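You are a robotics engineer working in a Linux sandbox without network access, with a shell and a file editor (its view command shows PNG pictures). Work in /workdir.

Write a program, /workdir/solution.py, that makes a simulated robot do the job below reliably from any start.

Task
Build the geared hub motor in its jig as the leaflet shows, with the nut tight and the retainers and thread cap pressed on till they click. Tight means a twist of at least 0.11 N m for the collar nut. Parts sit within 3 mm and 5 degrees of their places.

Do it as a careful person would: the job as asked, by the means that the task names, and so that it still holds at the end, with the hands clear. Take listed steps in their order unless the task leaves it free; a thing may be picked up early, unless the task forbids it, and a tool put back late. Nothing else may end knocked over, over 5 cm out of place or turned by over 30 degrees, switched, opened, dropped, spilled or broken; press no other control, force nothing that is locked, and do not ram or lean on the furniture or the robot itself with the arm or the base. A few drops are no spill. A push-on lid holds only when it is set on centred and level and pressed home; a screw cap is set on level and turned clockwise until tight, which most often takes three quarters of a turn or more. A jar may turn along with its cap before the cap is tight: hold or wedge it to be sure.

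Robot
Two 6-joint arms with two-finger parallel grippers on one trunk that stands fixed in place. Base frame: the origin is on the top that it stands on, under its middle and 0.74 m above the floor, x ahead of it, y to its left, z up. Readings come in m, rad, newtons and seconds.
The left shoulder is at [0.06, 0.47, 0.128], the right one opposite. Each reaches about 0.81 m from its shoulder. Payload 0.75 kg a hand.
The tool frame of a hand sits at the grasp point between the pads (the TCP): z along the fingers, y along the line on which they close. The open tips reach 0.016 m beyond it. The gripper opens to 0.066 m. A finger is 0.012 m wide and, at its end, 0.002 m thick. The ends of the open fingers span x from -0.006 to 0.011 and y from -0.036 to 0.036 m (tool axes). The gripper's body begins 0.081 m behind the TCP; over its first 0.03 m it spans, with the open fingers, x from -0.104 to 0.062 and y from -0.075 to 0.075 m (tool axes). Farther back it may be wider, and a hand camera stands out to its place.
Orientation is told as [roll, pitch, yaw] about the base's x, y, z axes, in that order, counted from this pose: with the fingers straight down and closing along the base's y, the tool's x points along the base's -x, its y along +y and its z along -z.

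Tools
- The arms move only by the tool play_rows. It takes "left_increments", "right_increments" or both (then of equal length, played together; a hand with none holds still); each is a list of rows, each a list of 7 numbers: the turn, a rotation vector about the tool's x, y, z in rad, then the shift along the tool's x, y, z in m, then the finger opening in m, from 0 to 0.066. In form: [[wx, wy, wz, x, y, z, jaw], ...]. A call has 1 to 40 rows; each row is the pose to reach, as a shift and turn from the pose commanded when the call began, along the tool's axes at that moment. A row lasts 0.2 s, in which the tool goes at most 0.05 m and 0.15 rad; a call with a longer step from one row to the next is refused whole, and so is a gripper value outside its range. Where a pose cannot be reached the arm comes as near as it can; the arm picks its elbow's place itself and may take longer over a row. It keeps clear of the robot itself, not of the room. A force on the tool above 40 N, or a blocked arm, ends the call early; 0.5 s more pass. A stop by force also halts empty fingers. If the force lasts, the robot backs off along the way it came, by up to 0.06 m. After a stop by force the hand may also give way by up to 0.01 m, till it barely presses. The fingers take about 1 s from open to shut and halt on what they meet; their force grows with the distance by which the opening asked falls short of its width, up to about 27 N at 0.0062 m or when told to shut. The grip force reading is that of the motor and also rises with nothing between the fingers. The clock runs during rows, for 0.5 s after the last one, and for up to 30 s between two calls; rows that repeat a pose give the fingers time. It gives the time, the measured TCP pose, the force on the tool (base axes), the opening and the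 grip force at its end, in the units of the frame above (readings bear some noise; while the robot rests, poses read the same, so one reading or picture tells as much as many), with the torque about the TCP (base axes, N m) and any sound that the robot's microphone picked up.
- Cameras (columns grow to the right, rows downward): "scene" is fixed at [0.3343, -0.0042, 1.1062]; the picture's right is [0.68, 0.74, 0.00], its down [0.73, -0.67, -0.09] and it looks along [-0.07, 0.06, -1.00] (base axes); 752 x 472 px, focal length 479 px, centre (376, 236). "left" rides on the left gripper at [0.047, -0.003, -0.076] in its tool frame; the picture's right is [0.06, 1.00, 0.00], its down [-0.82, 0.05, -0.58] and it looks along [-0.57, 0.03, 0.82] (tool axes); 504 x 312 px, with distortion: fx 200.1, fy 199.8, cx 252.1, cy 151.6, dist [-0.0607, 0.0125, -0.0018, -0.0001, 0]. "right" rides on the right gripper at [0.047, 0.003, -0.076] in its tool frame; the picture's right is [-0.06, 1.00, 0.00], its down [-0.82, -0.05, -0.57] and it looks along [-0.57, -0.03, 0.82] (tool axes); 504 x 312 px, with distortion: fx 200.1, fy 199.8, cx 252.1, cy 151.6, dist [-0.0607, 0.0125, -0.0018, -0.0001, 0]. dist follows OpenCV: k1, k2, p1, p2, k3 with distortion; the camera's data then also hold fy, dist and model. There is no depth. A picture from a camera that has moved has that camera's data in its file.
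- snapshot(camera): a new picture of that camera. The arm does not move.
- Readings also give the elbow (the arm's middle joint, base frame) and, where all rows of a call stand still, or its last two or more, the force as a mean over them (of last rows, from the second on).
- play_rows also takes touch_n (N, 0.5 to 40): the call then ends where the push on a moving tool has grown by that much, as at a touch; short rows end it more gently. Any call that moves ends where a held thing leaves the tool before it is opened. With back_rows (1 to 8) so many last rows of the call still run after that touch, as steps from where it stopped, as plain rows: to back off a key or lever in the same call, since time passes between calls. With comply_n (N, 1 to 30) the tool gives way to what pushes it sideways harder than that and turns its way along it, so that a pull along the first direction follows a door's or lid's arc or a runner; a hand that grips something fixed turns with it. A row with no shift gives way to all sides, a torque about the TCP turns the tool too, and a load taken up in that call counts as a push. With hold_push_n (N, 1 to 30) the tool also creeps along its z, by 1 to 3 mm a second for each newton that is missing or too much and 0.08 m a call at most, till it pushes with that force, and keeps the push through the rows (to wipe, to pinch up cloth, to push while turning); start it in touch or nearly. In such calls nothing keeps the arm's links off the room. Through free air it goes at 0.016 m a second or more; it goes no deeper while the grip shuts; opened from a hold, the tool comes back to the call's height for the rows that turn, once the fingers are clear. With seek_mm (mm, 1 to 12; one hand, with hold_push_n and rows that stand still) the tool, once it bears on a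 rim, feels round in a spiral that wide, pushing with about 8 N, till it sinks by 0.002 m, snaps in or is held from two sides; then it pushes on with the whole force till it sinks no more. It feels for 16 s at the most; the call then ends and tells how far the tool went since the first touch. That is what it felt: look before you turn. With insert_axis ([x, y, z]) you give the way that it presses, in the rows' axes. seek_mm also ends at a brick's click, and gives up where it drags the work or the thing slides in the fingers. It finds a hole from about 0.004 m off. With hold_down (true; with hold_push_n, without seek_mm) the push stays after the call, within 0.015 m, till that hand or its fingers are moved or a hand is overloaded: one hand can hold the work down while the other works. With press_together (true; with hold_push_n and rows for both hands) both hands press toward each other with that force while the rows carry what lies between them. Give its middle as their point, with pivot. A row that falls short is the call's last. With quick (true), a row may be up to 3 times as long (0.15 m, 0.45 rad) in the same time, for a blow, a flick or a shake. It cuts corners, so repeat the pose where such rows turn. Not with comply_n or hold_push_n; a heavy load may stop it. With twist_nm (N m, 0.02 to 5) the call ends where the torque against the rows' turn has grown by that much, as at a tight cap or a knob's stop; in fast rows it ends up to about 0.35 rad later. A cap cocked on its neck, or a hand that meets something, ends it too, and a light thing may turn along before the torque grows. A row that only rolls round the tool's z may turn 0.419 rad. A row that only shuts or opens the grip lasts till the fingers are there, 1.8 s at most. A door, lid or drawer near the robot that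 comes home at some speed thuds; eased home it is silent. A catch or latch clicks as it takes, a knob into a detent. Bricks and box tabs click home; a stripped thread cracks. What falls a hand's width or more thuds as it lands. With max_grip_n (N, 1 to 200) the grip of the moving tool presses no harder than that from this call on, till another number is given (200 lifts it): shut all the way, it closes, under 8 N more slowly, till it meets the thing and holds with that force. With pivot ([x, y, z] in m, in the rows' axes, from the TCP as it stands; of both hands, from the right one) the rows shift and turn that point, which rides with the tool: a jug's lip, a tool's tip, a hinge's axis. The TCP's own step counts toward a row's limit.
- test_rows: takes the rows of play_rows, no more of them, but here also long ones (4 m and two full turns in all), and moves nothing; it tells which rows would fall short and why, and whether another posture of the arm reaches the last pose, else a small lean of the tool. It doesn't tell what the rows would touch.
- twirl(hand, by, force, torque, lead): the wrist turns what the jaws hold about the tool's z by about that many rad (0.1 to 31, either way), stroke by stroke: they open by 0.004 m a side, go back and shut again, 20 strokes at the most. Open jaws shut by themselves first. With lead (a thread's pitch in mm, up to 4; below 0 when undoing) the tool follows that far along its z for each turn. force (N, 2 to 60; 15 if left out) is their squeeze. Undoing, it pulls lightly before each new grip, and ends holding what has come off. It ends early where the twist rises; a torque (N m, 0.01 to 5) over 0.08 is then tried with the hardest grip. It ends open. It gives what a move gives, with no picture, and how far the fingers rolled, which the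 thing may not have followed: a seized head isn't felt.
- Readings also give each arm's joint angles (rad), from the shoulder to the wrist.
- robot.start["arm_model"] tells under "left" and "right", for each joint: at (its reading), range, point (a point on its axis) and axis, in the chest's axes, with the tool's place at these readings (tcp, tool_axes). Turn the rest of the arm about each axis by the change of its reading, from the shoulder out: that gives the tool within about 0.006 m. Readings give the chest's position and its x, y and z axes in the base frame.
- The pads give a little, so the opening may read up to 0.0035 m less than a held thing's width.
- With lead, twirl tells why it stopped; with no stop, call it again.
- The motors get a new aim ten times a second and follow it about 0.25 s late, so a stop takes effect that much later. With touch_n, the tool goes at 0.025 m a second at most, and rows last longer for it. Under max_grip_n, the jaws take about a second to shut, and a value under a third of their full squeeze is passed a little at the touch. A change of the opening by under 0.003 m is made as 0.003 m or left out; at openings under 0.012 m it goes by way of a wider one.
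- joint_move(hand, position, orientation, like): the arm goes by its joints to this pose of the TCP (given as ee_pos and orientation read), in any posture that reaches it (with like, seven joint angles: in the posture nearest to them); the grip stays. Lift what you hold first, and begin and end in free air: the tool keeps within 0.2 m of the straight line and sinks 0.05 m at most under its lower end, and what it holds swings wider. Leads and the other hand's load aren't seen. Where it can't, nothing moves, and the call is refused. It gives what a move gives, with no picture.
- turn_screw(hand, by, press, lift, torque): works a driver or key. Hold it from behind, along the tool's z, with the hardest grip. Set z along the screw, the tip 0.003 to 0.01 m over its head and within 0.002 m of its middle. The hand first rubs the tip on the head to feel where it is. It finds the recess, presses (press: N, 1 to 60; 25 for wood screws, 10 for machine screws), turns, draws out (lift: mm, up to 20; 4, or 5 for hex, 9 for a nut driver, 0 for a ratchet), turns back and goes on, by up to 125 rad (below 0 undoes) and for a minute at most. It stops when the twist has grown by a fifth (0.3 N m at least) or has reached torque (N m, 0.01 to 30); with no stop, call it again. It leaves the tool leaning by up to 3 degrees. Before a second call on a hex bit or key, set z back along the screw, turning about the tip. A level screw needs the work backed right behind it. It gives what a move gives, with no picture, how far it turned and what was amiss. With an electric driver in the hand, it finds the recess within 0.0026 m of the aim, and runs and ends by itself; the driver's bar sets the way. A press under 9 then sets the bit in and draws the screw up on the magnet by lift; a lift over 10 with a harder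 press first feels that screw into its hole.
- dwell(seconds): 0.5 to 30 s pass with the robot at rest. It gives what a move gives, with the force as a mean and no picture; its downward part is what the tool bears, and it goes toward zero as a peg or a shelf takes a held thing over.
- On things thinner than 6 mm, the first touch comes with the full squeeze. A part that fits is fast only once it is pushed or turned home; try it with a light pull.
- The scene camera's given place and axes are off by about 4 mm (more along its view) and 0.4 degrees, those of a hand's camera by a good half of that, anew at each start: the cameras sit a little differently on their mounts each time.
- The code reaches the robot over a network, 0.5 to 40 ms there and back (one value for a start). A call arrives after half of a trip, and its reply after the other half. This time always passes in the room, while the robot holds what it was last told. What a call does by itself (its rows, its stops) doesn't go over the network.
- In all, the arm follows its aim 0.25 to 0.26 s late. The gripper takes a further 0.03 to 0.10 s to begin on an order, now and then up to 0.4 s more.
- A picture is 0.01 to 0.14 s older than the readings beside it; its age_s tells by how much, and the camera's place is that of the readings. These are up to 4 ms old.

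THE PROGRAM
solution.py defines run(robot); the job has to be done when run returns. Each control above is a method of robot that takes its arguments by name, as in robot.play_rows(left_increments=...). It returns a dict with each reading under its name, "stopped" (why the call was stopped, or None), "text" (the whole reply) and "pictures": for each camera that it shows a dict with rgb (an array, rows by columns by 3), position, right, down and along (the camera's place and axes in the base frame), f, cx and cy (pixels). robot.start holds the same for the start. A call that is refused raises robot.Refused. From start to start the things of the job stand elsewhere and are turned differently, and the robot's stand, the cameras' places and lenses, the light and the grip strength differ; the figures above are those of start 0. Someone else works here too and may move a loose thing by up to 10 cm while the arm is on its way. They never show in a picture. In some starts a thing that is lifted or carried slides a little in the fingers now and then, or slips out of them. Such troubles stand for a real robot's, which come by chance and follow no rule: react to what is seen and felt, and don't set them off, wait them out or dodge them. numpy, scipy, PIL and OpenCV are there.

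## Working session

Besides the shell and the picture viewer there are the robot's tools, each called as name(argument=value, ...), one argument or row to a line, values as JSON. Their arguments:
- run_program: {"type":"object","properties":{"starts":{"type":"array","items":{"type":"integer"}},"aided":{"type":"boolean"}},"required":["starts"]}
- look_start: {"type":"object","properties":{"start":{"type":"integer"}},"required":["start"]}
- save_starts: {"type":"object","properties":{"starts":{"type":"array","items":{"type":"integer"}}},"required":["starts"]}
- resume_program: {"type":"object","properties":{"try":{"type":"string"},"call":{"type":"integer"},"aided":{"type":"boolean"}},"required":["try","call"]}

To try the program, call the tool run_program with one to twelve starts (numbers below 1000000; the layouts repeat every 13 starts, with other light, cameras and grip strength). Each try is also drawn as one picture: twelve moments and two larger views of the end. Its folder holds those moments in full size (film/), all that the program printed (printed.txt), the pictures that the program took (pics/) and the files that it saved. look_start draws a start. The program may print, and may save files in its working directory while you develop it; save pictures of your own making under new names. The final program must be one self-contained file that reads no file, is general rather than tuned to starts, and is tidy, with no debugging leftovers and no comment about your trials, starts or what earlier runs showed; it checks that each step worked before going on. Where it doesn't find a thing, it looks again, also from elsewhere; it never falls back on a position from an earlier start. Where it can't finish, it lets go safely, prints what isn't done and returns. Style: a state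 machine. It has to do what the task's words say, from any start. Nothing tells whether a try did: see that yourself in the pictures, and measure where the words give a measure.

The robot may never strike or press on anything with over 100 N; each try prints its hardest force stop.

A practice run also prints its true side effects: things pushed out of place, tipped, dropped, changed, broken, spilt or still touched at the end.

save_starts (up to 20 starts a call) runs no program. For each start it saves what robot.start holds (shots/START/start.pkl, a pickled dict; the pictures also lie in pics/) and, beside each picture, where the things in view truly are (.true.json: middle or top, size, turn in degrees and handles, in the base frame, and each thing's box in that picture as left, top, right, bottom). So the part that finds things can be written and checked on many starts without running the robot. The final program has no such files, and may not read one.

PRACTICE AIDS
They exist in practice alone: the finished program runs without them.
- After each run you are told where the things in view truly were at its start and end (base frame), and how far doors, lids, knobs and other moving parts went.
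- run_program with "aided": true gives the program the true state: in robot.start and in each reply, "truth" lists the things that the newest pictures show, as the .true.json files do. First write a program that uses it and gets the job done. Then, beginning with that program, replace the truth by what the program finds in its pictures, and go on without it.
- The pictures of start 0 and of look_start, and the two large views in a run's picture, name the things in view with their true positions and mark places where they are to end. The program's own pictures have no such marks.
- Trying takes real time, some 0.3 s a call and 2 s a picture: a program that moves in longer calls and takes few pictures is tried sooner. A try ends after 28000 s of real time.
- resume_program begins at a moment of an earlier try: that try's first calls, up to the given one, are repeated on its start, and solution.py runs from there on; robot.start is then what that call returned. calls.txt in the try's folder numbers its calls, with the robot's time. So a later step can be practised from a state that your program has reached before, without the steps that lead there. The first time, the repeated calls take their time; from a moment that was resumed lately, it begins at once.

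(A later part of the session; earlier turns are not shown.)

```bash
cd /workdir && cat src/60_job.py src/80_plan.py
```

```text
# ---------------------------------------------------------------- the job (mm and degrees)

@dataclass(frozen=True)
class Grip:
    """How a kind of part is held."""
    width: float                # between the pads
    height: float               # of the fingertips over the part's underside
    weight: float = 0           # in N
    spare: float = 14           # by which the jaws open further
    leans: tuple = (0, 10, -10, 20, -20, 30, -30, 40, -40)
    offset: float = 0           # of the fingertips from the part's axis
    roll: float = 0
    lift: float = 40
    force: float = 200
    squash: float = 0           # share of its width by which it gives between the pads
    facets: int = 15            # the turns at which the jaws can take it
    period: int = 15            # the turns at which it fits its seat
    prod: float = 19            # opening with which the fingertips press on it


GRIPS = {
    "drive cover": Grip(41, 11.5, 1.9, spare=20, prod=36),
    "bearing": Grip(32, 4),
    "axle": Grip(12, 160, 1.6, spare=30, period=90, prod=4),
    "carrier": Grip(16, 24, 4.6, leans=(40, 30, 50, -40, -30), period=120, prod=30),
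    "gear": Grip(35, 3, spare=12, leans=(10, 20, 0, 30, -10, 40, -20, -30)),
    "retainer": Grip(14, 3, leans=(10, 20, 0, 30, -10, 40, -20, -30, 50), prod=4),
    "bell": Grip(6, 35, 4.2, spare=16, leans=(-35, -30, -40, 35, 40, 0), offset=42, lift=50, prod=4),
    "stator": Grip(26, 25, 5.8),
    "shell": Grip(14.5, 64.8, 6.4, spare=32, leans=(0, 10, -10), offset=50.4, roll=25, prod=4),
    "top cover": Grip(42, 7.5, 3, spare=20, prod=36),
    "seal": Grip(36, 1.5, force=9, squash=0.025),
    "spacer": Grip(20, 2, prod=16),
    "washer": Grip(30, -3.5),
    "nut": Grip(20.2, 4, facets=60, prod=16),
    "cap": Grip(18, 3, prod=4),
}


class Fastening(enum.Enum):
    NONE = enum.auto()
    PUSH = enum.auto()
    CLICK = enum.auto()
    THREAD = enum.auto()


@dataclass(frozen=True)
class Step:
    """One part's way onto its base, as heights of its underside."""
    kind: str
    base: str
    entry: float                # where it meets what guides it
    let_go: float               # how far the hand takes it
    started: float              # from where on it may be let go
    seat: float
    fastening: Fastening = Fastening.NONE


AXLE_FOOT, AXLE_TOP, PEG_TOP = 12, 198, 35
THREAD_PITCH = 1.2 * MM
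TIGHT = 0.19

STEPS = [
    Step("drive cover", "jig", 44, 40, 42, 40),
    Step("bearing", "drive cover", 58, 54, 56.7, 50, Fastening.PUSH),
    Step("axle", "bearing", 60, AXLE_FOOT, 16, AXLE_FOOT),
    Step("carrier", "axle", AXLE_TOP, 63, 68, 63),
    *[Step("gear", "carrier", 92, 73, 80, 73)] * 3,
    *[Step("retainer", "carrier", 92, 86.5, 88, 84.5, Fastening.CLICK)] * 3,
    Step("bell", "axle", AXLE_TOP, 73, 83, 73),
    Step("stator", "axle", AXLE_TOP, 100.5, 106, 100.5),
    Step("shell", "axle", AXLE_TOP, 56.5, 61, 45.5),
    Step("top cover", "axle", AXLE_TOP, 133.4, 136, 133.4),
    Step("bearing", "axle", AXLE_TOP, 191, 196.8, 139.8, Fastening.PUSH),
    Step("seal", "axle", AXLE_TOP, 191, 196.8, 149.8, Fastening.PUSH),
    Step("spacer", "axle", AXLE_TOP, 160, 192, 157.9),
    Step("washer", "axle", AXLE_TOP, 174, 192, 172),
    Step("nut", "axle", AXLE_TOP, 183.6, 190, 176.2, Fastening.THREAD),
    Step("cap", "axle", AXLE_TOP, 191.5, 194, 190.2, Fastening.CLICK),
]

# The things to find, large ones first: their number, the turn after which their outline repeats, and their looks on each rest.
STOCK = {
    "jig": (1, 90, [("jig", 0)]),
    "bell": (1, 0, [("bell", 8), ("bell", 0)]),
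    "drive cover": (1, 0, [("drive cover", 0)]),
    "top cover": (1, 0, [("top cover", 0)]),
    "carrier": (1, 120, [("carrier", 0)]),
    "stator": (1, 0, [("stator", 0)]),
    "axle": (1, 0, []),
    "shell": (1, 20, [("shell", 0)]),
    "gear": (3, 0, [("gear", 0)]),
    "bearing": (2, 0, [("bearing", 0)]),
    "washer": (1, 0, [("washer on stand", 14), ("washer", 0)]),
    "seal": (1, 0, [("seal", 0)]),
    "nut": (1, 60, [("nut", 0)]),
    "spacer": (1, 0, [("spacer", 0)]),
    "cap": (1, 0, [("cap", 0)]),
    "retainer": (3, 0, [("retainer", 0)]),
}
HOLDER_SPAN, HOLDER_TOP = 0.085, 8
SMALL, SAME_PLACE = 20 * MM, 10 * MM


class Status(enum.Enum):
    LOOSE = enum.auto()
    HELD = enum.auto()
    ASTRAY = enum.auto()
    FITTED = enum.auto()


class Part:
    """A thing whose place is known."""

    def __init__(self, kind, pose, status=Status.LOOSE):
        self.kind, self.pose, self.home = kind, pose, pose if status is Status.LOOSE else None
        self.status = Status.FITTED if kind == "jig" else status

    @property
    def shape(self):
        return SHAPES[self.kind]

    @property
    def top(self):
        return self.pose.apply(UP * self.shape.height)

    @property
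    def middle(self):
        return self.pose.apply(UP * self.shape.height / 2)

    @property
    def toppled(self):
        return tilt_of(self.pose) > (16 if self.pose.p[2] > 0.03 else 7) * DEG

    @property
    def stand(self):
        """The pose to grip the part in: a slight tilt is taken out, about the place of the grip."""
        rise = UP * GRIPS[self.kind].height * MM
        return self.pose if self.toppled else upright(self.pose.apply(rise) - rise, yaw_of(self.pose))

    def apart_from(self, others):
        return all(np.linalg.norm(self.middle - other.middle) > SAME_PLACE for other in others if other is not self)

    def pins(self):
        return [self.pose @ Pose(at_height(pin * MM, 0)) for pin in PINS] if self.kind == "carrier" else []

    def pin_posts(self):
        return [post(pin.p, pin.p[2] + PIN_TOP * MM, 4 * MM) for pin in self.pins()]

    def posts(self):
        slope = np.sin(tilt_of(self.pose)) * self.toppled
        ends = [(self.pose.apply(UP * z), radius) for _, radius, *levels in self.shape.tubes for z in levels[not self.toppled:]]
        return [post(end, end[2] + slope * radius, radius) for end, radius in ends] + self.pin_posts()

    def rest_posts(self):
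        """The fixed things that belong to a part where it is first found."""
        point, yaw = self.pose.p, yaw_of(self.pose)
        if self.kind == "jig":
            return [post(point, 0.011, 0.003, (0.073, 0.073), yaw)]
        if self.kind == "axle":
            return [post(point + 0.05 * heading(yaw), 0.008, 0.003, (0.083, 0.029), yaw), post(point, 0.034, 0.003, (0.011, 0.011), yaw),
                    post(point + HOLDER_SPAN * heading(yaw), 0.031, 0.009)]
        if self.kind == "washer" and point[2] > 0.007:
            return [post(point, 0.007, 0.002, (0.022, 0.022), yaw), post(point, 0.021, 0.006)]
        return []


# ---------------------------------------------------------------- choosing an arm and a grip

TURNS = np.arange(0, 360, 15)
HOVER = 12 * MM
NUT_AXIS = np.array([1.0, -0.4, 16]) * MM
RIGHTINGS = np.array([(40, 20), (30, 30), (40, 30), (42, 40), (40, 95), (42, 110)])     # the hand's lean and the part's tilt
SPOTS = level_grid((0.14, -0.38), (0.35, 0.39), 0.04, 0.0).reshape(-1, 3)


@dataclass
class Seat:
    """Where a step takes a part: a frame that rides on its base, with z along the way in."""
    step: Step
    base: Part
    place: Pose

    @property
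    def pose(self):
        return self.base.pose @ self.place

    def at(self, z):
        """The frame on the seat's axis at a height."""
        return self.pose @ Pose(UP * (z - self.pose.p[2]))

    def miss(self, point):
        """How far a point lies from the seat's axis."""
        return np.linalg.norm(self.pose.local(point)[:2])


@dataclass
class Plan:
    """A way to take a part to a seat: the pose in the hand of the frame that meets the seat, and its turn on the seat.

    That frame is the part's own, unless the part is let go at a slant.
    """
    merit: float
    arm: Arm
    part: Part
    hold: Pose
    slant: Pose
    seat: Seat
    spin: float

    @property
    def held(self):
        """The part's pose in the hand."""
        return self.hold @ self.slant

    @held.setter
    def held(self, pose):
        self.hold = pose @ self.slant.inverse()

    @property
    def grasp(self):
        return self.part.stand @ self.held.inverse()

    def hand(self, z, twist=0.0):
        """The hand's pose that has the part's underside at a height on the seat's axis."""
        return self.seat.at(z) @ upright((0, 0, 0), self.spin + twist) @ self.hold.inverse()


def opening(kind):
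    return min(OPEN, (GRIPS[kind].width + GRIPS[kind].spare) * MM)


def holds_of(part):
    """The holds and slants to try for a part, each with a cost: by lean, and by side if it is gripped by its wall.

    A small part that has toppled is turned only so far that it drops onto its underside or, from its top, onto its side.
    """
    grip, shape = GRIPS[part.kind], part.shape
    height = max(grip.height * MM, 2 * MM if part.status is Status.ASTRAY else 1.2 * MM - part.pose.p[2])
    for lean, side in itertools.product(grip.leans, (1, -1) if grip.offset else (1,)):
        ahead = (shape.height - height) / 2 * np.tan(lean * DEG) if grip.offset else 0
        tips = np.array([ahead, side * grip.offset * MM, height + TIP[0] * abs(np.sin(lean * DEG))])
        hand = hand_at(tips, attitude(0, lean * DEG, -side * grip.roll * DEG))
        yield hand.inverse(), Pose(), 0.015 * abs(lean - grip.leans[0])
    for (lean, tilt), side in itertools.product(RIGHTINGS * DEG if part.toppled and shape.radius < SMALL else [], (1, -1)):
        middle = UP * (shape.radius * np.sin(tilt) + shape.height / 2 * abs(np.cos(tilt)))
        hand = hand_at(middle, attitude(0, side * lean), TIP - UP * 3 * MM)
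        yield hand.inverse(), Pose(middle, turn([0, side * tilt, 0])) @ Pose(-UP * shape.height / 2), tilt


def merit_of(arm, poses, posts, width, weight=0.0, slack=1.0):
    """How well an arm can take its hand through poses: room for the hand, and an easy posture. Minus infinity if it cannot."""
    if not all(arm.spans(pose, slack) for pose in poses):
        return -np.inf
    cloud = hand_balls(width)
    margin = 1.2 * MM + 0.045 * np.linalg.norm(cloud[:, [0, 2]] - TIP[[0, 2]], axis=1)
    rooms = np.full(len(cloud), 2.0)
    for pose in poses[::-1]:
        rooms = np.minimum(rooms, gaps(cloud, pose, posts) / margin)
        if rooms.min() < 0.7 * slack:
            return -np.inf
    postures = [arm.posture(pose, posts, slack, weight) for pose in (poses[0], poses[-1])]
    foot = arm.foot_gap(poses[-1])
    if any(q is None for q in postures) or foot < -0.008:
        return -np.inf
    q = postures[0]
    stretch = np.linalg.norm(poses[0].apply(WRIST) - arm.shoulder)
    strain = (0.1 * abs(q[5]) + 0.25 * abs(q[3]) + 0.6 * max(0.9 - q[4], 0)
              + 80 * max(FOOT_GAP - foot, 0) + 15 * max(stretch - 0.57, 0) + 0.8 * max(arm.burden(q, weight) - 8.5, 0))
    return 0.7 * (rooms.min() + rooms[cloud[:, 2] < 0.009].min()) - strain


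class Planner:
    """Chooses arms, grips and turns from what the cell knows."""

    def __init__(self, cell):
        self.cell = cell
        self.barred, self.slack = [], 1.0

    def merits(self, arm, hold, frames, posts, width, every=15, **limits):
        """For each turn of a held part about its axis, the merit of taking it through some frames."""
        merits = np.full(len(TURNS), -np.inf)
        for n in np.flatnonzero(TURNS % every == 0):
            poses = [frame @ upright((0, 0, 0), TURNS[n] * DEG) @ hold.inverse() for frame in frames]
            merits[n] = merit_of(arm, poses, posts, width, **limits)
            merits[n] -= sum(strides(poses[-1], pose, 0.03, 35 * DEG) < 1 for pose in self.barred)
        return merits

    def seats(self, step):
        """The free seats of a step."""
        base = self.cell.having(step.base, Status.FITTED)[-1]
        if step.base == "carrier":
            filled = [part.pose.p for part in self.cell.having(step.kind, Status.FITTED)]
            frames = [pin for pin in base.pins() if all(np.linalg.norm((pin.p - point)[:2]) > 0.02 for point in filled)]
        elif step.kind == "axle":
            frames = [upright(base.pose.p, yaw_of(self.cell.having("jig")[0].pose))]
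        elif step.kind == "carrier":
            gears = np.mean([gear.pose.p for gear in self.cell.having("gear")], 0)
            arm = min(self.cell.arms.values(), key=lambda arm: np.linalg.norm(arm.shoulder - gears))
            frames = [base.pose @ upright((0, 0, 0), arm.bearing(base.pose.p) + np.pi - yaw_of(base.pose))]
        else:
            frames = [base.pose]
        return [Seat(step, base, base.pose.inverse() @ frame @ Pose(UP * (step.seat * MM - frame.p[2]))) for frame in frames]

    def lift(self, part):
        """How far a part has to rise to be free."""
        on_axle = any(np.linalg.norm(axle.pose.local(part.pose.p)[:2]) < 0.01 for axle in self.cell.having("axle", Status.FITTED))
        return max(GRIPS[part.kind].lift * MM, on_axle * (AXLE_TOP * MM + HOVER - part.pose.p[2]))

    def takes(self, arm, hold, part):
        grip, posts = GRIPS[part.kind], np.array([*self.cell.posts(part), *part.pin_posts()])
        frames = [raised(part.stand, self.lift(part)), part.stand]
        return self.merits(arm, hold, frames, posts, opening(part.kind), grip.facets, weight=grip.weight, slack=self.slack)

    def puts(self, arm, hold, seat, slack=1.0):
        kind, frames = seat.step.kind, [seat.at(z) for z in np.linspace(seat.step.entry * MM + HOVER, seat.step.let_go * MM, 3)]
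        return self.merits(arm, hold, frames, self.cell.posts(), opening(kind), weight=GRIPS[kind].weight, slack=slack)

    def plans(self, parts, seats):
        """The best plan, if there is one, for each pair of a part and a seat."""
        best, keyed = {}, (TURNS[:, None] - TURNS) % GRIPS[parts[0].kind].period == 0
        for arm, (hold, slant, cost) in itertools.product(self.cell.arms.values(), holds_of(parts[0])):
            takes = [self.takes(arm, hold @ slant, part) for part in parts]
            if np.max(takes) == -np.inf:
                continue
            puts = [self.puts(arm, hold, seat) for seat in seats]
            for (i, take), (j, put) in itertools.product(enumerate(takes), enumerate(puts)):
                merits = np.where(keyed, np.minimum(take[:, None], put) + 0.3 * (take[:, None] + put) - cost, -np.inf)
                a, b = TURNS[list(np.unravel_index(merits.argmax(), merits.shape))] * DEG
                if merits.max() > (best[i, j].merit if (i, j) in best else -np.inf):
                    back = upright((0, 0, 0), -a)
                    best[i, j] = Plan(merits.max(), arm, parts[i], hold @ back, back.inverse() @ slant @ back, seats[j], b - a)
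        return best

    def direct(self, step):
        """The plan for a step. Where there are several parts and seats, the hardest pair of their best matching goes first."""
        parts, seats = self.cell.having(step.kind, Status.LOOSE), self.seats(step)
        best = self.plans(parts, seats)
        places = np.arange(max(len(parts), len(seats))) % len(seats)
        matchings = [sorted((best[pair] for pair in enumerate(order) if pair in best), key=lambda plan: plan.merit)
                     for order in itertools.permutations(places)]
        chosen = max(matchings, key=lambda plans: (len(plans), sum(-np.exp(-plan.merit) for plan in plans)))
        return chosen[0] if chosen else None

    def detour(self, step, part, held=None):
        """A plan that sets a part down where it can be taken to its seat from: at its home, or on a free spot."""
        jig, posts = self.cell.having("jig")[0], self.cell.posts(part)
        room = gaps_aside(*SPOTS[:, :2].T, posts).min(0) - part.shape.radius
        spots = sorted(SPOTS[room > 0.02], key=lambda spot: np.linalg.norm(spot - part.pose.p) + np.linalg.norm(spot - jig.pose.p))
        spots = [part.home] * bool(part.home) + [Pose(spot) for spot in spots if part.kind != "axle"]
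        for spot, drop in itertools.product(spots, (0, 4, 8) if held else (0,)):
            z = spot.p[2] / MM
            seat = Seat(Step(part.kind, "bench", PEG_TOP if z > 1 else z + drop, z + drop, z + drop + 3, z), jig, jig.pose.inverse() @ spot)
            if held:
                plan = Plan(0, held.arm, part, held.hold, held.slant, seat, 0.0)
                plan = plan if self.turn_anew(plan) else None
            else:
                plan = self.plans([part], [seat]).get((0, 0))
            if plan and self.plans([Part(part.kind, spot)], self.seats(step)):
                return plan
        return None

    def turn_anew(self, plan):
        """Choose the held part's turn on its seat again, for the hold that it now has."""
        merits = self.puts(plan.arm, plan.hold @ upright((0, 0, 0), -plan.spin), plan.seat, 0.4)
        merits = np.where(TURNS % GRIPS[plan.part.kind].period == 0, merits + 0.5 * (TURNS == 0), -np.inf)
        plan.spin += TURNS[merits.argmax()] * DEG
        return merits.max() > -np.inf

    def prod(self, part, floor, clear):
        """An arm, and the part's top in its hand as the fingertips press on it: upright, with one of them on its high side."""
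        grip, options = GRIPS[part.kind], []
        frames = [Pose(at_height(part.top, z)) for z in (clear, (clear + floor) / 2, floor)]
        posts = np.array([row for row in self.cell.posts(part) if row[2] > floor + 1 * MM or np.linalg.norm(row[:2] - part.top[:2]) > 0.07])
        slope = part.pose.R[:, 2] / DEG
        for arm, lean in itertools.product(self.cell.arms.values(), (0, 10, -10, 20, -20, 30)):
            hold = hand_at(np.array([0, grip.offset * MM, 0]), attitude(0, lean * DEG), TIP + [TIP[0] * np.sign(lean), 0, 0]).inverse()
            for angle, merit in zip(TURNS, self.merits(arm, hold, frames, posts, grip.prod * MM)):
                turned = hold @ upright((0, 0, 0), -angle * DEG)
                cost = 0.12 * abs(lean) + 0.2 * abs(slope @ heading(angle * DEG))
                options.append((merit - cost - 0.05 * strides(arm.pose, frames[0] @ turned.inverse(), 0.05, 1), arm, turned))
        merit, arm, hold = max(options, key=lambda option: option[0])
        if merit == -np.inf:
            raise Setback(f"no arm can press on the {part.kind}")
        self.barred.append(frames[-1] @ hold.inverse())
        return arm, hold

    def wrench(self, nut):
        """The arm that can best stand upright over the nut."""
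        def merit(arm):
            poses = [hand_at(nut.top + UP * rise, attitude(arm.bearing(nut.top)), NUT_AXIS) for rise in (0.015, -0.008)]
            return merit_of(arm, poses, self.cell.posts(nut), opening("nut"))

        arm = max(self.cell.arms.values(), key=merit)
        if merit(arm) == -np.inf:
            raise Setback("no arm can stand upright over the nut")
        return arm
```

```bash
cd /workdir && cat src/50_arm.py
```

```text
# ---------------------------------------------------------------- moving an arm

OPEN = 0.066
FRICTION_BAND = np.array([2.4, 3.4, 7.3, 2.4, 3.3, 3.0]) * 1e-3     # rad
BAND_GROWTH = np.array([0, 1.6, 0, 0, 0, 0]) * 1e-3                 # rad per N m
OWN_SAG = np.array([0, 2.5, 2.4, 6.9, 4.7, 0]) * 1e-3               # rad per N m of the arm's own weight
JOINT_GIVE = np.array([0, 3.7, 3.4, 17.5, 6.0, 30]) * 1e-3          # rad per N m of a load
REST_NOISE = np.r_[[0.5 * MM] * 3, [3e-3] * 3]
WORK_MIDDLE = np.array([0.3, 0, 0.2])
MOST_TORQUE = 10.2
HEAVY_JOINTS = np.array([0, 1, 1, 0, 0, 0])
ROW_SHIFT, ROW_TURN = 0.035, 0.11
GENTLE_STRIDE = 2.2 * MM
ARM_SPAN = 0.606
WRIST = np.array([0, 0, -0.2])
SAFE_GAP = 9 * MM
FOOT_GAP = 0.016
FOOT_PROBES = np.array([[2, 39, -13, 93], [2, -39, -13, 93], [-2, 33, -86, 123], [-2, -33, -86, 123]]) * MM
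BENCH_FRONT = 0.33
NO_LOAD = np.zeros((0, 4))


class Setback(Exception):
    """A step did not work as planned."""


def strides(a, b, shift, twist):
    """How many steps of a given shift and turn lie between two poses."""
    step = b.minus(a)
    return max(np.linalg.norm(step[:3]) / shift, np.linalg.norm(step[3:]) / twist)


def way_length(a, b):
    """About how far the hand's parts move between two stances."""
    return np.linalg.norm((b - a) * [0.5, 1, 1, 0.15, 0.15, 0.15]) + 0.15 * abs((b - a)[[0, 3]].sum())


def find_way(start, end, allowed, leans):
    """Stances from start to end with only allowed ones between them, or None. Two trees grow if no simple way is free."""

    def free(a, b):
        knots = np.linspace(a, b, int(way_length(a, b) / 0.012) + 3)[1:]
        return all(allowed(knot) for knot in knots[np.argsort(np.arange(len(knots))[::-1] % 5, kind="stable")])

    def branch(tree, index):
        return [] if index < 0 else [tree[index][0], *branch(tree, tree[index][1])]

    def grow(tree, target, limit):
        index = int(np.argmin([way_length(node, target) for node, _ in tree]))
        base = tree[index][0]
        count = int(way_length(base, target) / 0.04) + 1
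        for n in range(1, min(count, limit) + 1):
            node = base + (target - base) * n / count
            if not free(tree[index][0], node):
                return index, False
            tree.append((node, index))
            index = len(tree) - 1
        return index, count <= limit

    def shortened(way):
        skip = next(n for n in range(len(way) - 1, 0, -1) if n == 1 or free(way[0], way[n]))
        return [way[0], *(shortened(way[skip:]) if skip < len(way) - 1 else way[-1:])]

    if free(start, end):
        return [start, end]
    for lift in np.arange(0, 0.09, 0.02):
        top = max(start[2], end[2]) + lift
        way = [start, *(np.r_[stance[:2], top, stance[3:]] for stance in (start, end) if stance[2] < top), end]
        if all(map(free, way, way[1:])):
            return shortened(way)
    chance = np.random.default_rng(0)
    low, high = np.minimum(start, end), np.maximum(start, end)
    trees = [(start, -1)], [(end, -1)]
    for attempt in range(600):
        spread = min(0.3 + attempt / 100, 2)
        target = chance.uniform(np.r_[low[:5] - spread * np.array([0.3, 0.15, 0, 0.5, 0]), min(low[5], *leans)],
                                np.r_[high[:5] + spread * np.array([0.3, 0.05, 0.12, 0.5, 0]), max(high[5], *leans)])
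        side = attempt % 2
        tips = {side: grow(trees[side], target, 4)[0]}
        tips[1 - side], met = grow(trees[1 - side], trees[side][tips[side]][0], 99)
        if met:
            return shortened(shortened(branch(trees[1], tips[1])[::-1] + branch(trees[0], tips[0])[1:])[::-1])
    return None


class Slack:
    """How far the joints rest from their aims. To sag and friction a Kalman filter adds a shift of all aims and each joint's lag."""

    def __init__(self, model):
        self.model, self.weight = model, 0.0
        self.state, self.doubt = np.zeros(12), np.eye(12) * 1.5e-3 ** 2
        self.restart(3e-3)

    def restart(self, spread):
        """The commanded pose is known anew, to within a spread."""
        self.state[:6] = self.doubt[:6] = self.doubt[:, :6] = 0
        self.doubt[:6, :6] = np.eye(6) * spread ** 2

    def mix(self, q):
        return np.c_[np.linalg.inv(self.model.jacobian(q, WORK_MIDDLE)), np.eye(6)]

    def lead(self, q, side=0, pushes=0):
        """The aim's lead over joints that have moved to some side and bear the torques of a push."""
        own, load = self.model.weight_torques(q), self.model.load_torques(q, self.weight) + pushes
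        band = FRICTION_BAND + BAND_GROWTH * np.abs(own + 0.7 * load)
        return self.mix(q) @ self.state - OWN_SAG * own - JOINT_GIVE * load + side * band

    def learn(self, q, lead, side):
        self.doubt += np.diag(np.r_[[0.05e-3] * 6, [0.4e-3] * 6] ** 2)
        moved = np.flatnonzero(side)
        if len(moved):
            mix, surprise = self.mix(q)[moved], (lead - self.lead(q, side))[moved]
            scatter = np.linalg.inv(self.model.jacobian(q))[moved] * REST_NOISE
            spread = mix @ self.doubt @ mix.T + scatter @ scatter.T + np.eye(len(moved)) * 0.6e-3 ** 2
            oddness = surprise @ np.linalg.solve(spread, surprise) / (6 + 2 * len(moved))
            gain = self.doubt @ mix.T @ np.linalg.inv(spread) / max(oddness, 1)
            self.state += gain @ surprise
            self.doubt -= gain @ mix @ self.doubt


class Arm:
    """One arm with its gripper and camera. Goals are true poses of the hand."""

    def __init__(self, robot, hand):
        self.robot, self.hand = robot, hand
        self.sounds = []
        self.model = ArmModel(robot.start, hand)
        self.shoulder = self.model.points[1]
        self.note(robot.start)
        self.model.mount = self.read.inverse() @ View(robot.start["pictures"][hand]).read
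        self.model.fingers = self.model.mount.inverse()
        self.slack, self.side = Slack(self.model), np.zeros(6)
        self.aim = self.q + self.slack.lead(self.q)
        self.jaw = OPEN
        self.load = NO_LOAD
        self.bench_colour = None

    def note(self, reply):
        self.reply = {key: value for key, value in reply.items() if key != "pictures"}
        angles = reply[self.hand + "_orientation"]
        self.read = Pose(reply[self.hand + "_ee_pos"], Rotation.from_euler("xyz", angles).as_matrix() @ FINGERS_DOWN)
        self.q = self.model.solve(self.read, np.array(reply[self.hand + "_joint angles"])[JOINTS])[0]
        self.width = reply[self.hand + "_gripper_width"]
        self.force, self.torque = (np.array(reply[self.hand + name]) for name in ("_ft_force", "_wrist_torque"))
        if reply.get("heard"):
            self.sounds.append(str(reply["heard"]))

    @property
    def pose(self):
        return self.model.true_hand(self.q)

    def bearing(self, point):
        return np.arctan2(point[1] - self.shoulder[1], point[0] - self.shoulder[0])

    def joints_for(self, goal, near=None):
        return self.model.solve(goal, self.q if near is None else near, self.model.true_hand)[0]

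    def spans(self, goal, slack=1.0):
        return 0.16 < np.linalg.norm(goal.apply(WRIST) - self.shoulder) < ARM_SPAN - slack * 0.011

    def burden(self, q, weight):
        """The torque that the shoulder has to lift."""
        return (self.model.weight_torques(q) + self.model.load_torques(q, weight))[1]

    def posture(self, goal, posts, slack=1.0, weight=0.0):
        """Rough joint angles for a pose, if they keep some slack to the arm's limits and its links off the posts."""
        if not self.spans(goal, slack):
            return None
        q, elbow, wrist = self.model.rough_joints(goal)
        low, high = self.model.limits.T
        if (q < low + slack * 0.08).any() or (q > high - slack * 0.08).any() or q[4] < 0.2 + slack * 0.2 or abs(q[3]) > 2:
            return None
        if weight and self.burden(q, weight) > MOST_TORQUE - slack * 0.4:
            return None
        links = np.vstack([np.linspace(elbow, wrist, 9), np.linspace(self.shoulder, elbow, 9)[4:]])
        return q if gaps(balls(links - elbow, 0.036), Pose(elbow), posts).min() > slack * 4 * MM else None

    def foot_gap(self, pose):
        """About how much nearer to its own arm's foot the robot lets the hand come."""
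        x, y, z = (pose.apply(FOOT_PROBES[:, :3]) - at_height(self.shoulder, 0)).T
        return (np.hypot(np.maximum(np.hypot(x, y) - 0.035, 0), np.maximum(z - 0.057, 0)) - FOOT_PROBES[:, 3]).min()

    def over(self, pose, by):
        """A higher pose: straight up, or back along the fingers where that keeps the hand off its own arm's foot."""
        ways = UP, pose.R[:, 2] / pose.R[2, 2]
        return max((pose.moved(way * by) for way in ways), key=lambda higher: min(self.foot_gap(higher), FOOT_GAP))

    def rows(self, aims):
        origin = self.model.forward(self.aim).inverse()
        steps = [origin @ self.model.forward(aim) for aim in aims]
        return {self.hand + "_increments": [[*turn_of(step.R).tolist(), *step.p.tolist(), float(self.jaw)] for step in steps]}

    def may_go(self, *goals):
        """Whether the robot would let the hand go through some nearby poses, even a little nearer to the arm's foot."""
        nearer = [goal.moved(-4 * MM * heading(self.bearing(goal.p))) for goal in goals]
        aims = [q + self.slack.lead(q) for q in map(self.joints_for, nearer)]
        return "every row is in reach" in self.robot.test_rows(**self.rows(aims))["text"]

    def play(self, aims, **options):
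        """Send joint aims as rows."""
        path = [self.aim]
        for aim in aims:
            count = int(strides(self.model.forward(path[-1]), self.model.forward(aim), 0.046, 0.14)) + 1
            path += list(np.linspace(path[-1], aim, count + 1)[1:])
        for first in range(1, len(path), 40):
            self.note(self.robot.play_rows(**self.rows(path[first:first + 40]), **options))
            self.aim = path[first:first + 40][-1]
            if self.reply["stopped"]:
                self.aim = self.q
                self.slack.restart(0.5e-3)
                raise Setback(f"the {self.hand} arm was stopped: {self.reply['stopped']}")
            if "out of reach" in self.reply["text"]:
                self.slack.restart(8e-3)
                self.aim = self.q + self.slack.lead(self.q)
                raise Setback(f"the {self.hand} arm fell short")

    def follow(self, path, learn=True):
        """Run through joint angles, aiming beyond each joint's friction in the way that it goes."""
        last, side, aims = self.q, 0.5 * np.sign(self.side) * HEAVY_JOINTS, []
        for q in path:
            moving = np.abs(q - last) > 5e-4
            side, last = np.where(moving, np.sign(q - last), side), np.where(moving, q, last)
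            aims.append(q + self.slack.lead(q, side))
        self.side = side
        self.play(aims)
        if learn:
            self.slack.learn(self.q, self.aim - self.q, np.trunc(side))

    def line(self, goal, stride=0.015, learn=True):
        """Go to a pose on a straight line, by a stride a row."""
        start, path = self.pose, [self.q]
        step = goal.minus(start)
        count = int(strides(start, goal, stride, ROW_TURN)) + 1
        for n in range(1, count + 1):
            path.append(self.joints_for(start.moved(step * n / count), path[-1]))
        self.follow(path[1:], learn)

    def bend(self):
        """Draw a stretched arm in. While the wrist is at the end of its range, the elbow can only go upwards."""
        if not self.spans(self.pose):
            bent = self.model.rough_joints(self.pose.moved(-0.03 * heading(self.bearing(self.pose.p))))[0]
            path = np.linspace(self.aim, bent, 8)
            path[:, 4] = self.model.limits[4, 1]
            self.slack.restart(5e-3)
            self.play([*path, bent])

    def rise(self, by):
        self.line(raised(self.pose, by), 0.01, learn=False)

    def settle(self, goal, point=TIP, across=0.6 * MM, height=2 * MM, tries=3):
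        """Bring a point of the hand to its place in the goal; the wrist takes up small misses."""
        for _ in range(tries):
            pose = self.pose
            miss = np.r_[goal.apply(point) - pose.apply(point), goal.minus(pose)[3:]]
            coarse = abs(miss[2]) > height or np.linalg.norm(miss[3:5]) > 0.9 * DEG
            if not coarse and np.linalg.norm(miss[:2]) < across:
                break
            weight = 1 / np.array([0.1 * MM, 0.1 * MM, 0.5 * MM, 0.4 * DEG, 0.4 * DEG, 1 * DEG])
            free = np.array([1, coarse, coarse, 1, 1, 1])
            J = weight[:, None] * self.model.jacobian(self.q, self.read.apply(point)) * free
            self.follow([self.q + np.linalg.solve(J.T @ J + 1e3 * np.eye(6), J.T @ (weight * miss))])

    def bear(self, goal, point=TIP, force=0.0, fix=0.0):
        """Aim at a pose, with a downward force on a point of the hand beyond what the joints' friction takes."""
        q = self.joints_for(goal)
        pushes = force * self.model.jacobian(q, self.model.forward(q).apply(point))[2]
        self.side = np.clip((q - self.q) / 1e-3, -1, 1)
        aim = q + self.slack.lead(q, self.side, pushes) + fix
        self.play([*np.linspace(self.aim, aim, 3 + int(strides(self.pose, goal, 4 * MM, 1)))[1:], aim])

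    def ease(self):
        """Stay where the hand is, without pushing."""
        self.bear(self.pose)

    def feed(self, track, point, floor, stride, most, least=0.0):
        """Take a point of the hand down a track, which gives the hand's pose for each of its heights.

        The push grows only where the hand stalls: up to most on the way, and up to least on the floor. A sound ends it.
        """
        force, fix, stalls, heard = 0.0, np.zeros(6), 0, len(self.sounds)
        for _ in range(60):
            pose = self.pose
            z, push = pose.apply(point)[2], max(self.force[2] + self.slack.weight, force - 6, 0)
            down = z < floor + 0.8 * MM
            if len(self.sounds) > heard or (down and push >= least) or (stalls > 1 and push >= most):
                break
            miss = np.r_[track(z).apply(point) - pose.apply(point), track(z).minus(pose)[3:]]
            fix = 0.7 * fix + 0.3 * np.linalg.solve(self.model.jacobian(self.q, self.read.apply(point)), miss)
            step = min(GENTLE_STRIDE if stalls else stride, max(z - floor, 0) + 1 * MM)
            force += 3.5 * (down or stalls > 1)
            self.bear(track(z - step), point, force, fix)
            progress = z - self.pose.apply(point)[2]
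            stalls = stalls + 1 if progress < max(step / 4, 0.5 * MM) else 0
            force = max(0, force - 700 * max(progress - step, 0))

    def spin(self, by):
        """Turn the hand clockwise, as seen from above, by its last joint alone."""
        step = -np.sign(self.model.jacobian(self.q)[5, 5]) * np.eye(6)[5]
        self.play(self.aim + np.outer(np.linspace(0, by, int(abs(by) / 0.13) + 2)[1:], step))

    def stance(self, pose):
        """A pose as the fingertips' bearing, distance and height, and the hand's twist, roll and lean."""
        tip = pose.apply(TIP)
        azimuth, roll, pitch = Rotation.from_matrix(pose.R @ FINGERS_DOWN).as_euler("ZXY")
        bearing = self.bearing(tip)
        return np.array([bearing, np.linalg.norm((tip - self.shoulder)[:2]), tip[2], wrap(azimuth - bearing), roll, -pitch])

    def pose_at(self, stance):
        bearing, distance, z, twist, roll, lean = stance
        return hand_at(at_height(self.shoulder + distance * heading(bearing), z), attitude(bearing + twist, lean, roll))

    def gate(self, pose, cloud, posts):
        """The nearby pose by which a tight spot is best entered or left."""
        best, first = pose, gaps(cloud, pose, posts).min()
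        if first < 1.5 * SAFE_GAP:
            ways = [UP] + [unit(heading(azimuth_of(pose) + a) + rise * UP) for a in np.arange(12) * 30 * DEG for rise in (0, 1)]
            rated = []
            for way in ways:
                rooms = np.array([gaps(cloud, pose.moved(way * far), posts).min() for far in np.linspace(0.008, 0.048, 6)])
                if rooms.min() > min(first - 1 * MM, SAFE_GAP) and rooms[-1] > first:
                    rated.append((np.minimum(rooms, 2 * SAFE_GAP) @ [1, 1, 1, 1, 1, 5], pose.moved(way * 0.048)))
            rated.sort(key=lambda entry: -entry[0])
            best = next((gate for _, gate in rated if self.posture(gate, posts, 0.5, self.slack.weight) is not None), pose)
        return best

    def travel(self, goal, posts, pace=1.0):
        """Go to a pose by a way that keeps clear of the posts and keeps a held part upright."""
        cloud = np.vstack([solid_hand(round(max(self.width, self.jaw), 3)), self.load])

        def easy(pose):
            return self.posture(pose, posts, 0.1, self.slack.weight) is not None

        def allowed(stance):
            pose = self.pose_at(stance)
            return (pose.p[0] < farthest and (easy(pose) or way_length(start, stance) < grace)
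                    and gaps(cloud, pose, posts).min() > least and self.foot_gap(pose) > closest)

        if strides(self.pose, goal, 0.008, 0.03) < 1:
            return self.line(goal)
        leaving, entrance = self.gate(self.pose, cloud, posts), self.gate(goal, cloud, posts)
        least = min(SAFE_GAP, *(gaps(cloud, pose, posts).min() - 1 * MM for pose in (leaving, entrance)))
        closest = min(FOOT_GAP, *(self.foot_gap(pose) - 1 * MM for pose in (leaving, entrance)))
        farthest = max(BENCH_FRONT, leaving.p[0], entrance.p[0]) + 0.01 if len(self.load) else np.inf
        start, end, grace = self.stance(leaving), self.stance(entrance), 0 if easy(leaving) else 0.03
        way = find_way(start, end, allowed, start[5:] if len(self.load) else (-10 * DEG, 30 * DEG))
        if way is None:
            raise Setback(f"no free way for the {self.hand} arm")
        path = [self.q]
        for a, b in zip([self.stance(self.pose), *way], way):
            count = int(way_length(a, b) / ROW_SHIFT / pace) + 4 if way_length(a, b) > 1 * MM else 1
            for share in (1 - np.cos(np.linspace(0, np.pi, count)[1:])) / 2:
                path.append(self.joints_for(self.pose_at(a + share * (b - a)), path[-1]))
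        self.follow(path[1:] + path[-1:])
        if entrance is not goal:
            self.line(goal, 0.01)

    def grip(self, jaw, force=200):
        """Shut the fingers with a force, or bring them to an opening."""
        self.jaw = jaw
        self.play([self.aim] * 2, max_grip_n=force)

    def unload(self, jaw):
        """Open the fingers; the aim loses what it allowed for the weight."""
        relief = JOINT_GIVE * self.model.load_torques(self.q, self.slack.weight)
        self.jaw, self.load, self.slack.weight = jaw, NO_LOAD, 0.0
        self.play([self.aim, self.aim + relief], max_grip_n=200)

    def snapshot(self):
        view = View(self.robot.snapshot(camera=self.hand)["pictures"][self.hand])
        view.hand, view.width = self.hand, self.width
        view.q = self.model.solve(view.read @ self.model.mount.inverse(), self.q)[0]
        view.pose = self.model.true_camera(view.q)
        cover_fingers(view, view.pose @ self.model.fingers, self.width)
        bench = view.rgb[bench_mask(view.rgb) > 0]
        if len(bench) > 10000 or self.bench_colour is None:
            self.bench_colour = np.median(bench, 0)
        view.bench_colour = self.bench_colour
        return view
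```

```bash
cd /workdir && cat src/70_cell.py
```

```text
# ---------------------------------------------------------------- what is known of the bench, and how to learn more

# Survey poses of the right hand: x, y, z, azimuth and lean. The left hand takes their mirror images.
HIGH_VIEWS = [(0.36, -0.40, 0.24, 0, 10), (0.27, -0.27, 0.24, -80, 5), (0.33, -0.12, 0.24, 30, 5), (0.22, -0.10, 0.24, 20, -10),
              (0.20, -0.27, 0.24, 0, -15), (0.15, -0.24, 0.24, 90, 10), (0.17, -0.20, 0.24, 150, 10)]
LOW_VIEWS = [(0.20, -0.08, 0.15, 140, -5), (0.27, -0.02, 0.15, 90, 0), (0.30, -0.13, 0.17, 30, -25), (0.24, -0.33, 0.12, 80, -20),
             (0.25, -0.27, 0.14, 175, -10), (0.22, -0.40, 0.15, 170, 0), (0.33, -0.27, 0.14, -50, -10), (0.30, -0.40, 0.17, 10, -25)]
PARKED = HIGH_VIEWS[0]
VIEW_GAP = 0.015
SIGHT_LINE = np.array([-np.sin(18 * DEG), 0, np.cos(18 * DEG)])
LEAST_LIKENESS, LEAST_SUPPORT = 0.6, 0.25


def survey_pose(hand, x, y, z, azimuth, lean):
    side = 1 if hand == "right" else -1
    return Pose([x, side * y, z], attitude(side * azimuth * DEG, lean * DEG))


def nearest_views(views, point, count=5):
    """The views that show a point largest and most from above."""
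    seeing = [view for view in views if view.sees(point[None], 15)[0] and view.pose.p[2] > point[2]]
    return sorted(seeing, key=lambda view: np.linalg.norm(view.pose.p - point) ** 2 / (view.pose.p - point)[2])[:count]


def standing_freedom(part, shift):
    """How a part that stands on its rest may differ from a guess; the axle leans in its holder."""
    if part.kind == "axle":
        return freedom([shift / 2, shift / 2, 0], [1 * DEG, 1 * DEG, 0])
    if part.status is Status.ASTRAY:
        return freedom([shift / 2] * 3, [2 * DEG, 2 * DEG, 0])
    return freedom([shift, shift, 0], [0, 0, STOCK[part.kind][1] / 24 * DEG])


def spun(kind, pose):
    """A part's pose at the turns about its axis that its outline can tell apart."""
    return [pose @ upright((0, 0, 0), yaw) for yaw in np.unique(np.arange(-6, 6) * STOCK[kind][1] * DEG / 12)]


def likelier(usual, unusual, lead=0.08):
    """The fit of the usual kind, unless the other one is clearly better."""
    return unusual if unusual.support > usual.support + lead else usual


def carry_along(parts, before, after):
    """Move parts as one with a pose."""
    for part in parts:
        part.pose = (after @ before.inverse() @ part.pose).squared()


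class Cell:
    """The arms, the map of the bench and the parts on it."""

    def __init__(self, robot):
        self.arms = {hand: Arm(robot, hand) for hand in HANDS}
        self.bench = BenchMap({hand: arm.model for hand, arm in self.arms.items()})
        self.parts, self.rests, self.phantoms = [], {}, []
        self.fixed = fixed_posts([])

    def having(self, kind, *statuses):
        return [part for part in self.parts if part.kind == kind and (not statuses or part.status in statuses)]

    def missing(self):
        return [kind for kind, (count, *_) in STOCK.items() if len(self.having(kind)) < count]

    def posts(self, but=None):
        standing = [part for part in self.parts if part is not but and part.status is not Status.HELD]
        return np.array([*self.fixed, *itertools.chain(*self.rests.values(), *(part.posts() for part in standing))])

    def outline_of(self, *parts):
        """The visible outline of parts that move as one with the first of them."""
        riders = [(part, parts[0].pose.inverse() @ part.pose) for part in parts]
        others = [(other, other.pose) for other in self.parts
                  if other not in parts and np.linalg.norm((other.pose.p - parts[0].pose.p)[:2]) < 0.15]

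        def outline(view, pose):
            pieces = []
            for part, place in riders:
                own = part.shape.outline(view, pose @ place)
                pieces.append(Outline(place.apply(own.points), own.tangents @ place.R.T, own.contrasts))
            whole = Outline.join(pieces)
            for other, where in others + [(part, pose @ place) for part, place in riders if len(riders) > 1]:
                whole = whole.only(~other.shape.hides(where.local(pose.apply(whole.points)), where.local(view.pose.p)))
            return whole

        return outline

    # ---- looking

    def look(self, arm):
        view = arm.snapshot()
        if self.bench.views:
            self.bench.locate(view)
        return view

    def park(self, arm):
        arm.travel(survey_pose(arm.hand, *PARKED), self.posts())

    def make_way_for(self, arm):
        for other in self.arms.values():
            if other is not arm and np.linalg.norm(other.pose.p - survey_pose(other.hand, *PARKED).p) > 0.03:
                self.park(other)

    def can_view_from(self, arm, pose):
        posts = self.posts()
        return (arm.posture(pose, posts) is not None and gaps(solid_hand(OPEN), pose, posts).min() > VIEW_GAP
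                and arm.foot_gap(pose) > FOOT_GAP)

    def vantages(self, arm, point, distance, count):
        """Poses from which an arm's camera sees a point from different sides."""
        found = {}
        for swing in (-38, 38, 0, -70, 70, -110, 110, -150, 150):
            for lean, further in itertools.product((15, 25, 0, 35, 45, -15), (0, 0.02, 0.04)):
                R = attitude(arm.bearing(point) + swing * DEG, lean * DEG)
                pose = hand_at(point, R, CAMERA_ON_HAND + (distance + further) * SIGHT_LINE)
                if len(found) < count and self.can_view_from(arm, pose):
                    found[swing] = pose
                    break
        poses = [found[swing] for swing in sorted(found)]
        return min(poses, poses[::-1], key=lambda order: sum(strides(arm.pose, pose, 0.1, 1) for pose in order[:1]))

    def sight(self, point, distance, arm=None, count=2):
        """Views of a point, if possible with the given arm."""
        arms = sorted(self.arms.values(), key=lambda other: (other is not arm, np.linalg.norm(other.shoulder - point)))
        for arm in arms:
            poses = self.vantages(arm, point, distance, count)
            if len(poses) > 1:
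                self.make_way_for(arm)
                arm.jaw = OPEN
                return [self.view_from(arm, pose) for pose in poses]
        raise Setback("no arm can look there")

    def view_from(self, arm, pose):
        arm.travel(pose, self.posts())
        return self.look(arm)

    def sweep(self, stations, shift=(0, 0, 0)):
        """Views of the whole bench; each station is raised as far as the things below it need."""
        views = []
        for arm in self.arms.values():
            self.make_way_for(arm)
            arm.jaw = OPEN
            for station in stations:
                poses = (raised(survey_pose(arm.hand, *station).moved(shift), rise) for rise in np.arange(0, 0.11, 0.02))
                pose = next((pose for pose in poses if self.can_view_from(arm, pose)), None)
                if pose:
                    views.append(self.view_from(arm, pose))
        return views

    def calibrate(self, views):
        """Learn the map, the arms' errors and the fingers' places from the survey's views."""
        self.bench.calibrate(views)
        for arm in self.arms.values():
            own = [view for view in views if view.hand == arm.hand]
            arm.model.fingers, support = find_fingers(own, arm.model.mount, OPEN)
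            if support < LEAST_SUPPORT:
                raise Setback(f"the {arm.hand} camera does not show its fingers")

    # ---- taking stock

    def is_free(self, kind, point):
        """Whether a part could stand at a point."""
        taken = np.array([*self.fixed, *itertools.chain(*(part.posts() for part in self.parts))])
        return gaps_aside(point[0], point[1], taken).min() > 0.6 * SHAPES[kind].radius - 4 * MM

    def fit_standing(self, part, views):
        """Fit a part that stands on its rest within some millimetres of its known place."""
        return best_fit(views, self.outline_of(part), spun(part.kind, part.pose), standing_freedom(part, 3 * MM))

    def likely_places(self, kind, tints):
        """Poses at which the colours suggest a part, with their likeness."""
        if kind == "axle":
            bells = [bell.pose.p for bell in self.having("bell", Status.LOOSE) if bell.pose.p[2] > 0]
            ways = [tints.palest_way(bell, 0.05, 0.115, HOLDER_TOP) for bell in bells]
            return [(upright(bell + HOLDER_SPAN * heading(way), way + np.pi), 1.0) for bell, way in zip(bells, ways)]
        count, _, looks = STOCK[kind]
        return [(upright(point, tints.palest_way(point, 0.012, 0.024, HOLDER_TOP) if kind == "washer" else 0), likeness)
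                for look, base in looks for point, likeness in tints.places(look, base, count + 5)
                if likeness > LEAST_LIKENESS and self.is_free(kind, point)]

    def standing_finds(self, kind, tints):
        """What may be a part on its rest, found by its colours and placed by its outline; each with a merit."""
        for pose, likeness in self.likely_places(kind, tints):
            part = Part(kind, pose)
            near = nearest_views(tints.views, part.top)
            if kind == "shell":
                part.pose = best_fit(near, self.outline_of(part), [pose], freedom([0.02, 0.02, 0]), 4000).pose
            fit = self.fit_standing(part, near)
            if fit.support > LEAST_SUPPORT:
                yield likeness + fit.support, Part(kind, fit.pose)

    def ranked(self, finds):
        """The parts found, with the likeliest first; a place that has misled before counts less."""
        def doubt(part):
            return 0.3 * sum(np.linalg.norm(part.middle - point) < SAME_PLACE for point in self.phantoms)

        return [part for _, part in sorted(finds, key=lambda find: doubt(find[1]) - find[0])]

    def admit(self, part):
        self.parts.append(part)
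        if part.status is not Status.ASTRAY:
            self.rests.setdefault(part.kind, part.rest_posts())

    def dismiss(self, part):
        self.parts.remove(part)
        self.phantoms.append(part.middle)

    def take_stock(self, views):
        self.parts, self.rests, self.fixed = [], {}, fixed_posts(views)
        tints = TintMap(views)
        for kind in STOCK:
            for part in self.ranked(self.standing_finds(kind, tints)):
                if kind in self.missing() and self.is_free(kind, part.pose.p):
                    self.admit(part)

    # ---- finding what has fallen

    def without(self, tint, view):
        """A view in which the known things of some tint look like the bench."""
        mask = np.zeros_like(view.covered)
        for part in sorted(self.parts, key=lambda part: part.pose.p[2]):
            if part.kind != "axle" and view.pose.local(part.top)[2] > part.shape.radius:
                pixels = view.pixels(load_balls(part.shape, part.pose)[:, :3])
                cv2.fillConvexPoly(mask, cv2.convexHull(np.int32(np.rint(pixels))), int(tint in tints_on(part.kind)))
        painted = copy.copy(view)
        painted.rgb = np.where(cv2.dilate(mask, None)[..., None], view.bench_colour, view.rgb).astype(np.uint8)
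        return painted

    def could_rest(self, part, pose):
        """Whether a part would touch something at a pose without being inside it. To lean, it needs more than the bench."""
        cloud = np.vstack([balls([pose.apply(UP * part.shape.height / 2)], 0), load_balls(part.shape, pose)])
        room, leans = gaps(cloud, Pose(), self.posts(part)), part.shape.radius < SMALL and abs(wrap(tilt_of(pose), 90 * DEG)) > 14 * DEG
        return room[0] > -2 * MM and (cloud[room < 2 * MM, 2] > (4.5 * MM if leans else -5 * MM)).any()

    def fit_fallen(self, part, views):
        """Fit a part that lies anyhow: at each of many tilts in small pictures, then the best of these in the full ones."""
        shape, middle, outline = part.shape, part.middle, self.outline_of(part)
        tilts = np.arange(0, 91 if shape.reversible else 181 if shape.radius < SMALL else 46, 22.5) * DEG
        guesses = [Pose(middle, turn(tilt * heading(way))) @ Pose(-UP * shape.height / 2)
                   for tilt in tilts for way in np.linspace(0, 2 * np.pi, int(15 * np.sin(tilt) + 1.5), endpoint=False)]
        small = [view.shrunk(min(1, 10 * np.linalg.norm(view.pose.p - middle) / shape.radius / view.focal[0])) for view in views]
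        wide = freedom(np.array([1, 1, 1.5]) * (1 * MM + 0.15 * shape.radius), [8 * DEG] * 3)
        narrow = freedom([1 * MM + 0.03 * shape.radius] * 3, [5 * DEG] * 3)
        rough = [best_fit(small, outline, [guess], wide, 800) for guess in guesses]
        rough = sorted(rough, key=lambda fit: -fit.merit - 0.2 * self.could_rest(part, fit.pose))[:4]
        fine = [best_fit(views, outline, spun(part.kind, fit.pose), narrow, 1000) for fit in rough]
        for fit in fine:
            fit.support *= self.could_rest(part, fit.pose)
        fit = max(zip(fine, rough), key=lambda pair: pair[0].support + pair[1].support)[0]
        if shape.reversible and tilt_of(fit.pose) > 90 * DEG:
            fit.pose = fit.pose @ Pose(UP * shape.height, FINGERS_DOWN)
        return fit

    def fallen_finds(self, kind, views, *window):
        """What may be a part that has fallen; each with a merit."""
        for tint in tints_on(kind)[-1:]:
            for point in TintMap([self.without(tint, view) for view in views], *window).blots(tint, SHAPES[kind], self.posts()):
                fit = self.fit_fallen(Part(kind, Pose(point - UP * SHAPES[kind].height / 2)), nearest_views(views, point, 3))
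                if fit.support > LEAST_SUPPORT:
                    yield LEAST_LIKENESS + fit.support, Part(kind, fit.pose, Status.ASTRAY)

    def leads(self, kind, views, near, *window):
        """The likeliest finds of a missing part that was last seen near a point, each at a place of its own."""
        finds, leads = [*self.standing_finds(kind, TintMap(views, *window)), *self.fallen_finds(kind, views, *window)], []
        for part in self.ranked((merit - 1.5 * np.linalg.norm((part.middle - near)[:2]), part) for merit, part in finds):
            if part.apart_from(self.parts + leads):
                leads.append(part)
        return leads[:3]

    def confirm(self, part, views):
        """See in close views whether a part that was found stands on its rest or lies astray. Returns their support."""
        fallen = self.fit_fallen(part, views)
        if part.status is Status.ASTRAY:
            part.pose, part.status = upright(at_height(Part(part.kind, fallen.pose).middle, 0)), Status.LOOSE
        lies_flat = fallen.pose.p[2] + part.shape.radius * np.sin(tilt_of(fallen.pose)) < 3.5 * MM
        fit = likelier(self.fit_standing(part, views), fallen, 1 if lies_flat else 0.08)
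        part.pose, part.status = fit.pose, Status.ASTRAY if fit is fallen else Status.LOOSE
        return fit.support * part.apart_from(self.parts)

    # ---- following the parts

    def fit_held(self, part, hand, view, touched):
        """Fit a part that hangs in the fingers, where it may have slid down or, if it has touched something, swung."""
        grip, lever = GRIPS[part.kind], part.pose.p - hand.apply(TIP - [0, 0, 0.004])
        aside, roll = (1.5 * MM, 3 * DEG) if grip.offset else (0.2 * MM, 1 * DEG)

        def outline(view, pose):
            own, across = part.shape.outline(view, pose), hand.R[:, 1] @ pose.R
            return Outline(own.points - grip.squash * np.outer(own.points @ across, across), own.tangents, own.contrasts)

        kept = freedom([0.5 * MM, aside, 0.5 * MM], [roll, 3 * DEG, 1 * DEG], hand.R, lever)
        swung = freedom([3 * MM, aside, 3 * MM], [roll, 10 * DEG, 1 * DEG], hand.R, lever)
        down = hand.R @ (-hand.R[2] * [1, 0, 1])
        slid = [part.pose.moved(down * far * MM) for far in range(4, 11, 2)]
        fit = likelier(best_fit([view], outline, [part.pose], kept), best_fit([view], outline, slid, kept), 0.1)
        return likelier(fit, best_fit([view], outline, [part.pose], swung, 3000), 0.12) if touched else fit

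    def fit_seated(self, part, guesses, views):
        """Fit a part that was let go on its way to its seat, where it may have caught and tilted."""
        outline, spin = self.outline_of(part), min(STOCK[part.kind][1] / 6, 5) * DEG
        tilt = 1.7 * MM / np.hypot(part.shape.radius, part.shape.height / 2)
        level = best_fit(views, outline, guesses, freedom([1 * MM, 1 * MM, 2 * MM], [1 * DEG, 1 * DEG, spin]))
        cocked = freedom([1.5 * MM, 1.5 * MM, 2.5 * MM], [tilt, tilt, spin], lever=-UP * part.shape.height / 2)
        lead = 0.2 if abs(level.pose.p[2] - guesses[0].p[2]) < 1.5 * MM else 0.08
        return likelier(level, best_fit(views, outline, [level.pose, guesses[-1]], cocked, 3000), lead)

    def follow(self, parts, views, loose, turns=(), least=LEAST_SUPPORT):
        """Fit parts that move as one and may have taken one of some turns, and move them if the views support it."""
        outline = self.outline_of(*parts)
        fit = best_fit(views, outline, [parts[0].pose], loose)
        if len(turns):
            fit = likelier(fit, best_fit(views, outline, [parts[0].pose @ upright((0, 0, 0), angle) for angle in turns], loose))
        if fit.support > least:
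            carry_along(parts, parts[0].pose, fit.pose)

    def follow_axle(self, views):
        """The axle has some play in the jig, and all that is on it leans with it."""
        for axle in self.having("axle", Status.FITTED):
            before = axle.pose
            self.follow([axle], views, freedom([0.3 * MM, 0.3 * MM, 0], [0.6 * DEG, 0.6 * DEG, 0]))
            carry_along([part for part in self.parts if part.status is Status.FITTED and part.pose.p[2] > 0.06], before, axle.pose)

    def follow_carrier(self, views, least=LEAST_SUPPORT):
        """The carrier turns freely on the axle, with all that is on its pins."""
        parts = [part for kind in ("carrier", "gear", "retainer") for part in self.having(kind, Status.FITTED)]
        self.follow(parts, views, freedom([0.7 * MM, 0.7 * MM, 0], [0, 0, 4 * DEG]), np.arange(-54, 55, 12) * DEG, least)
```

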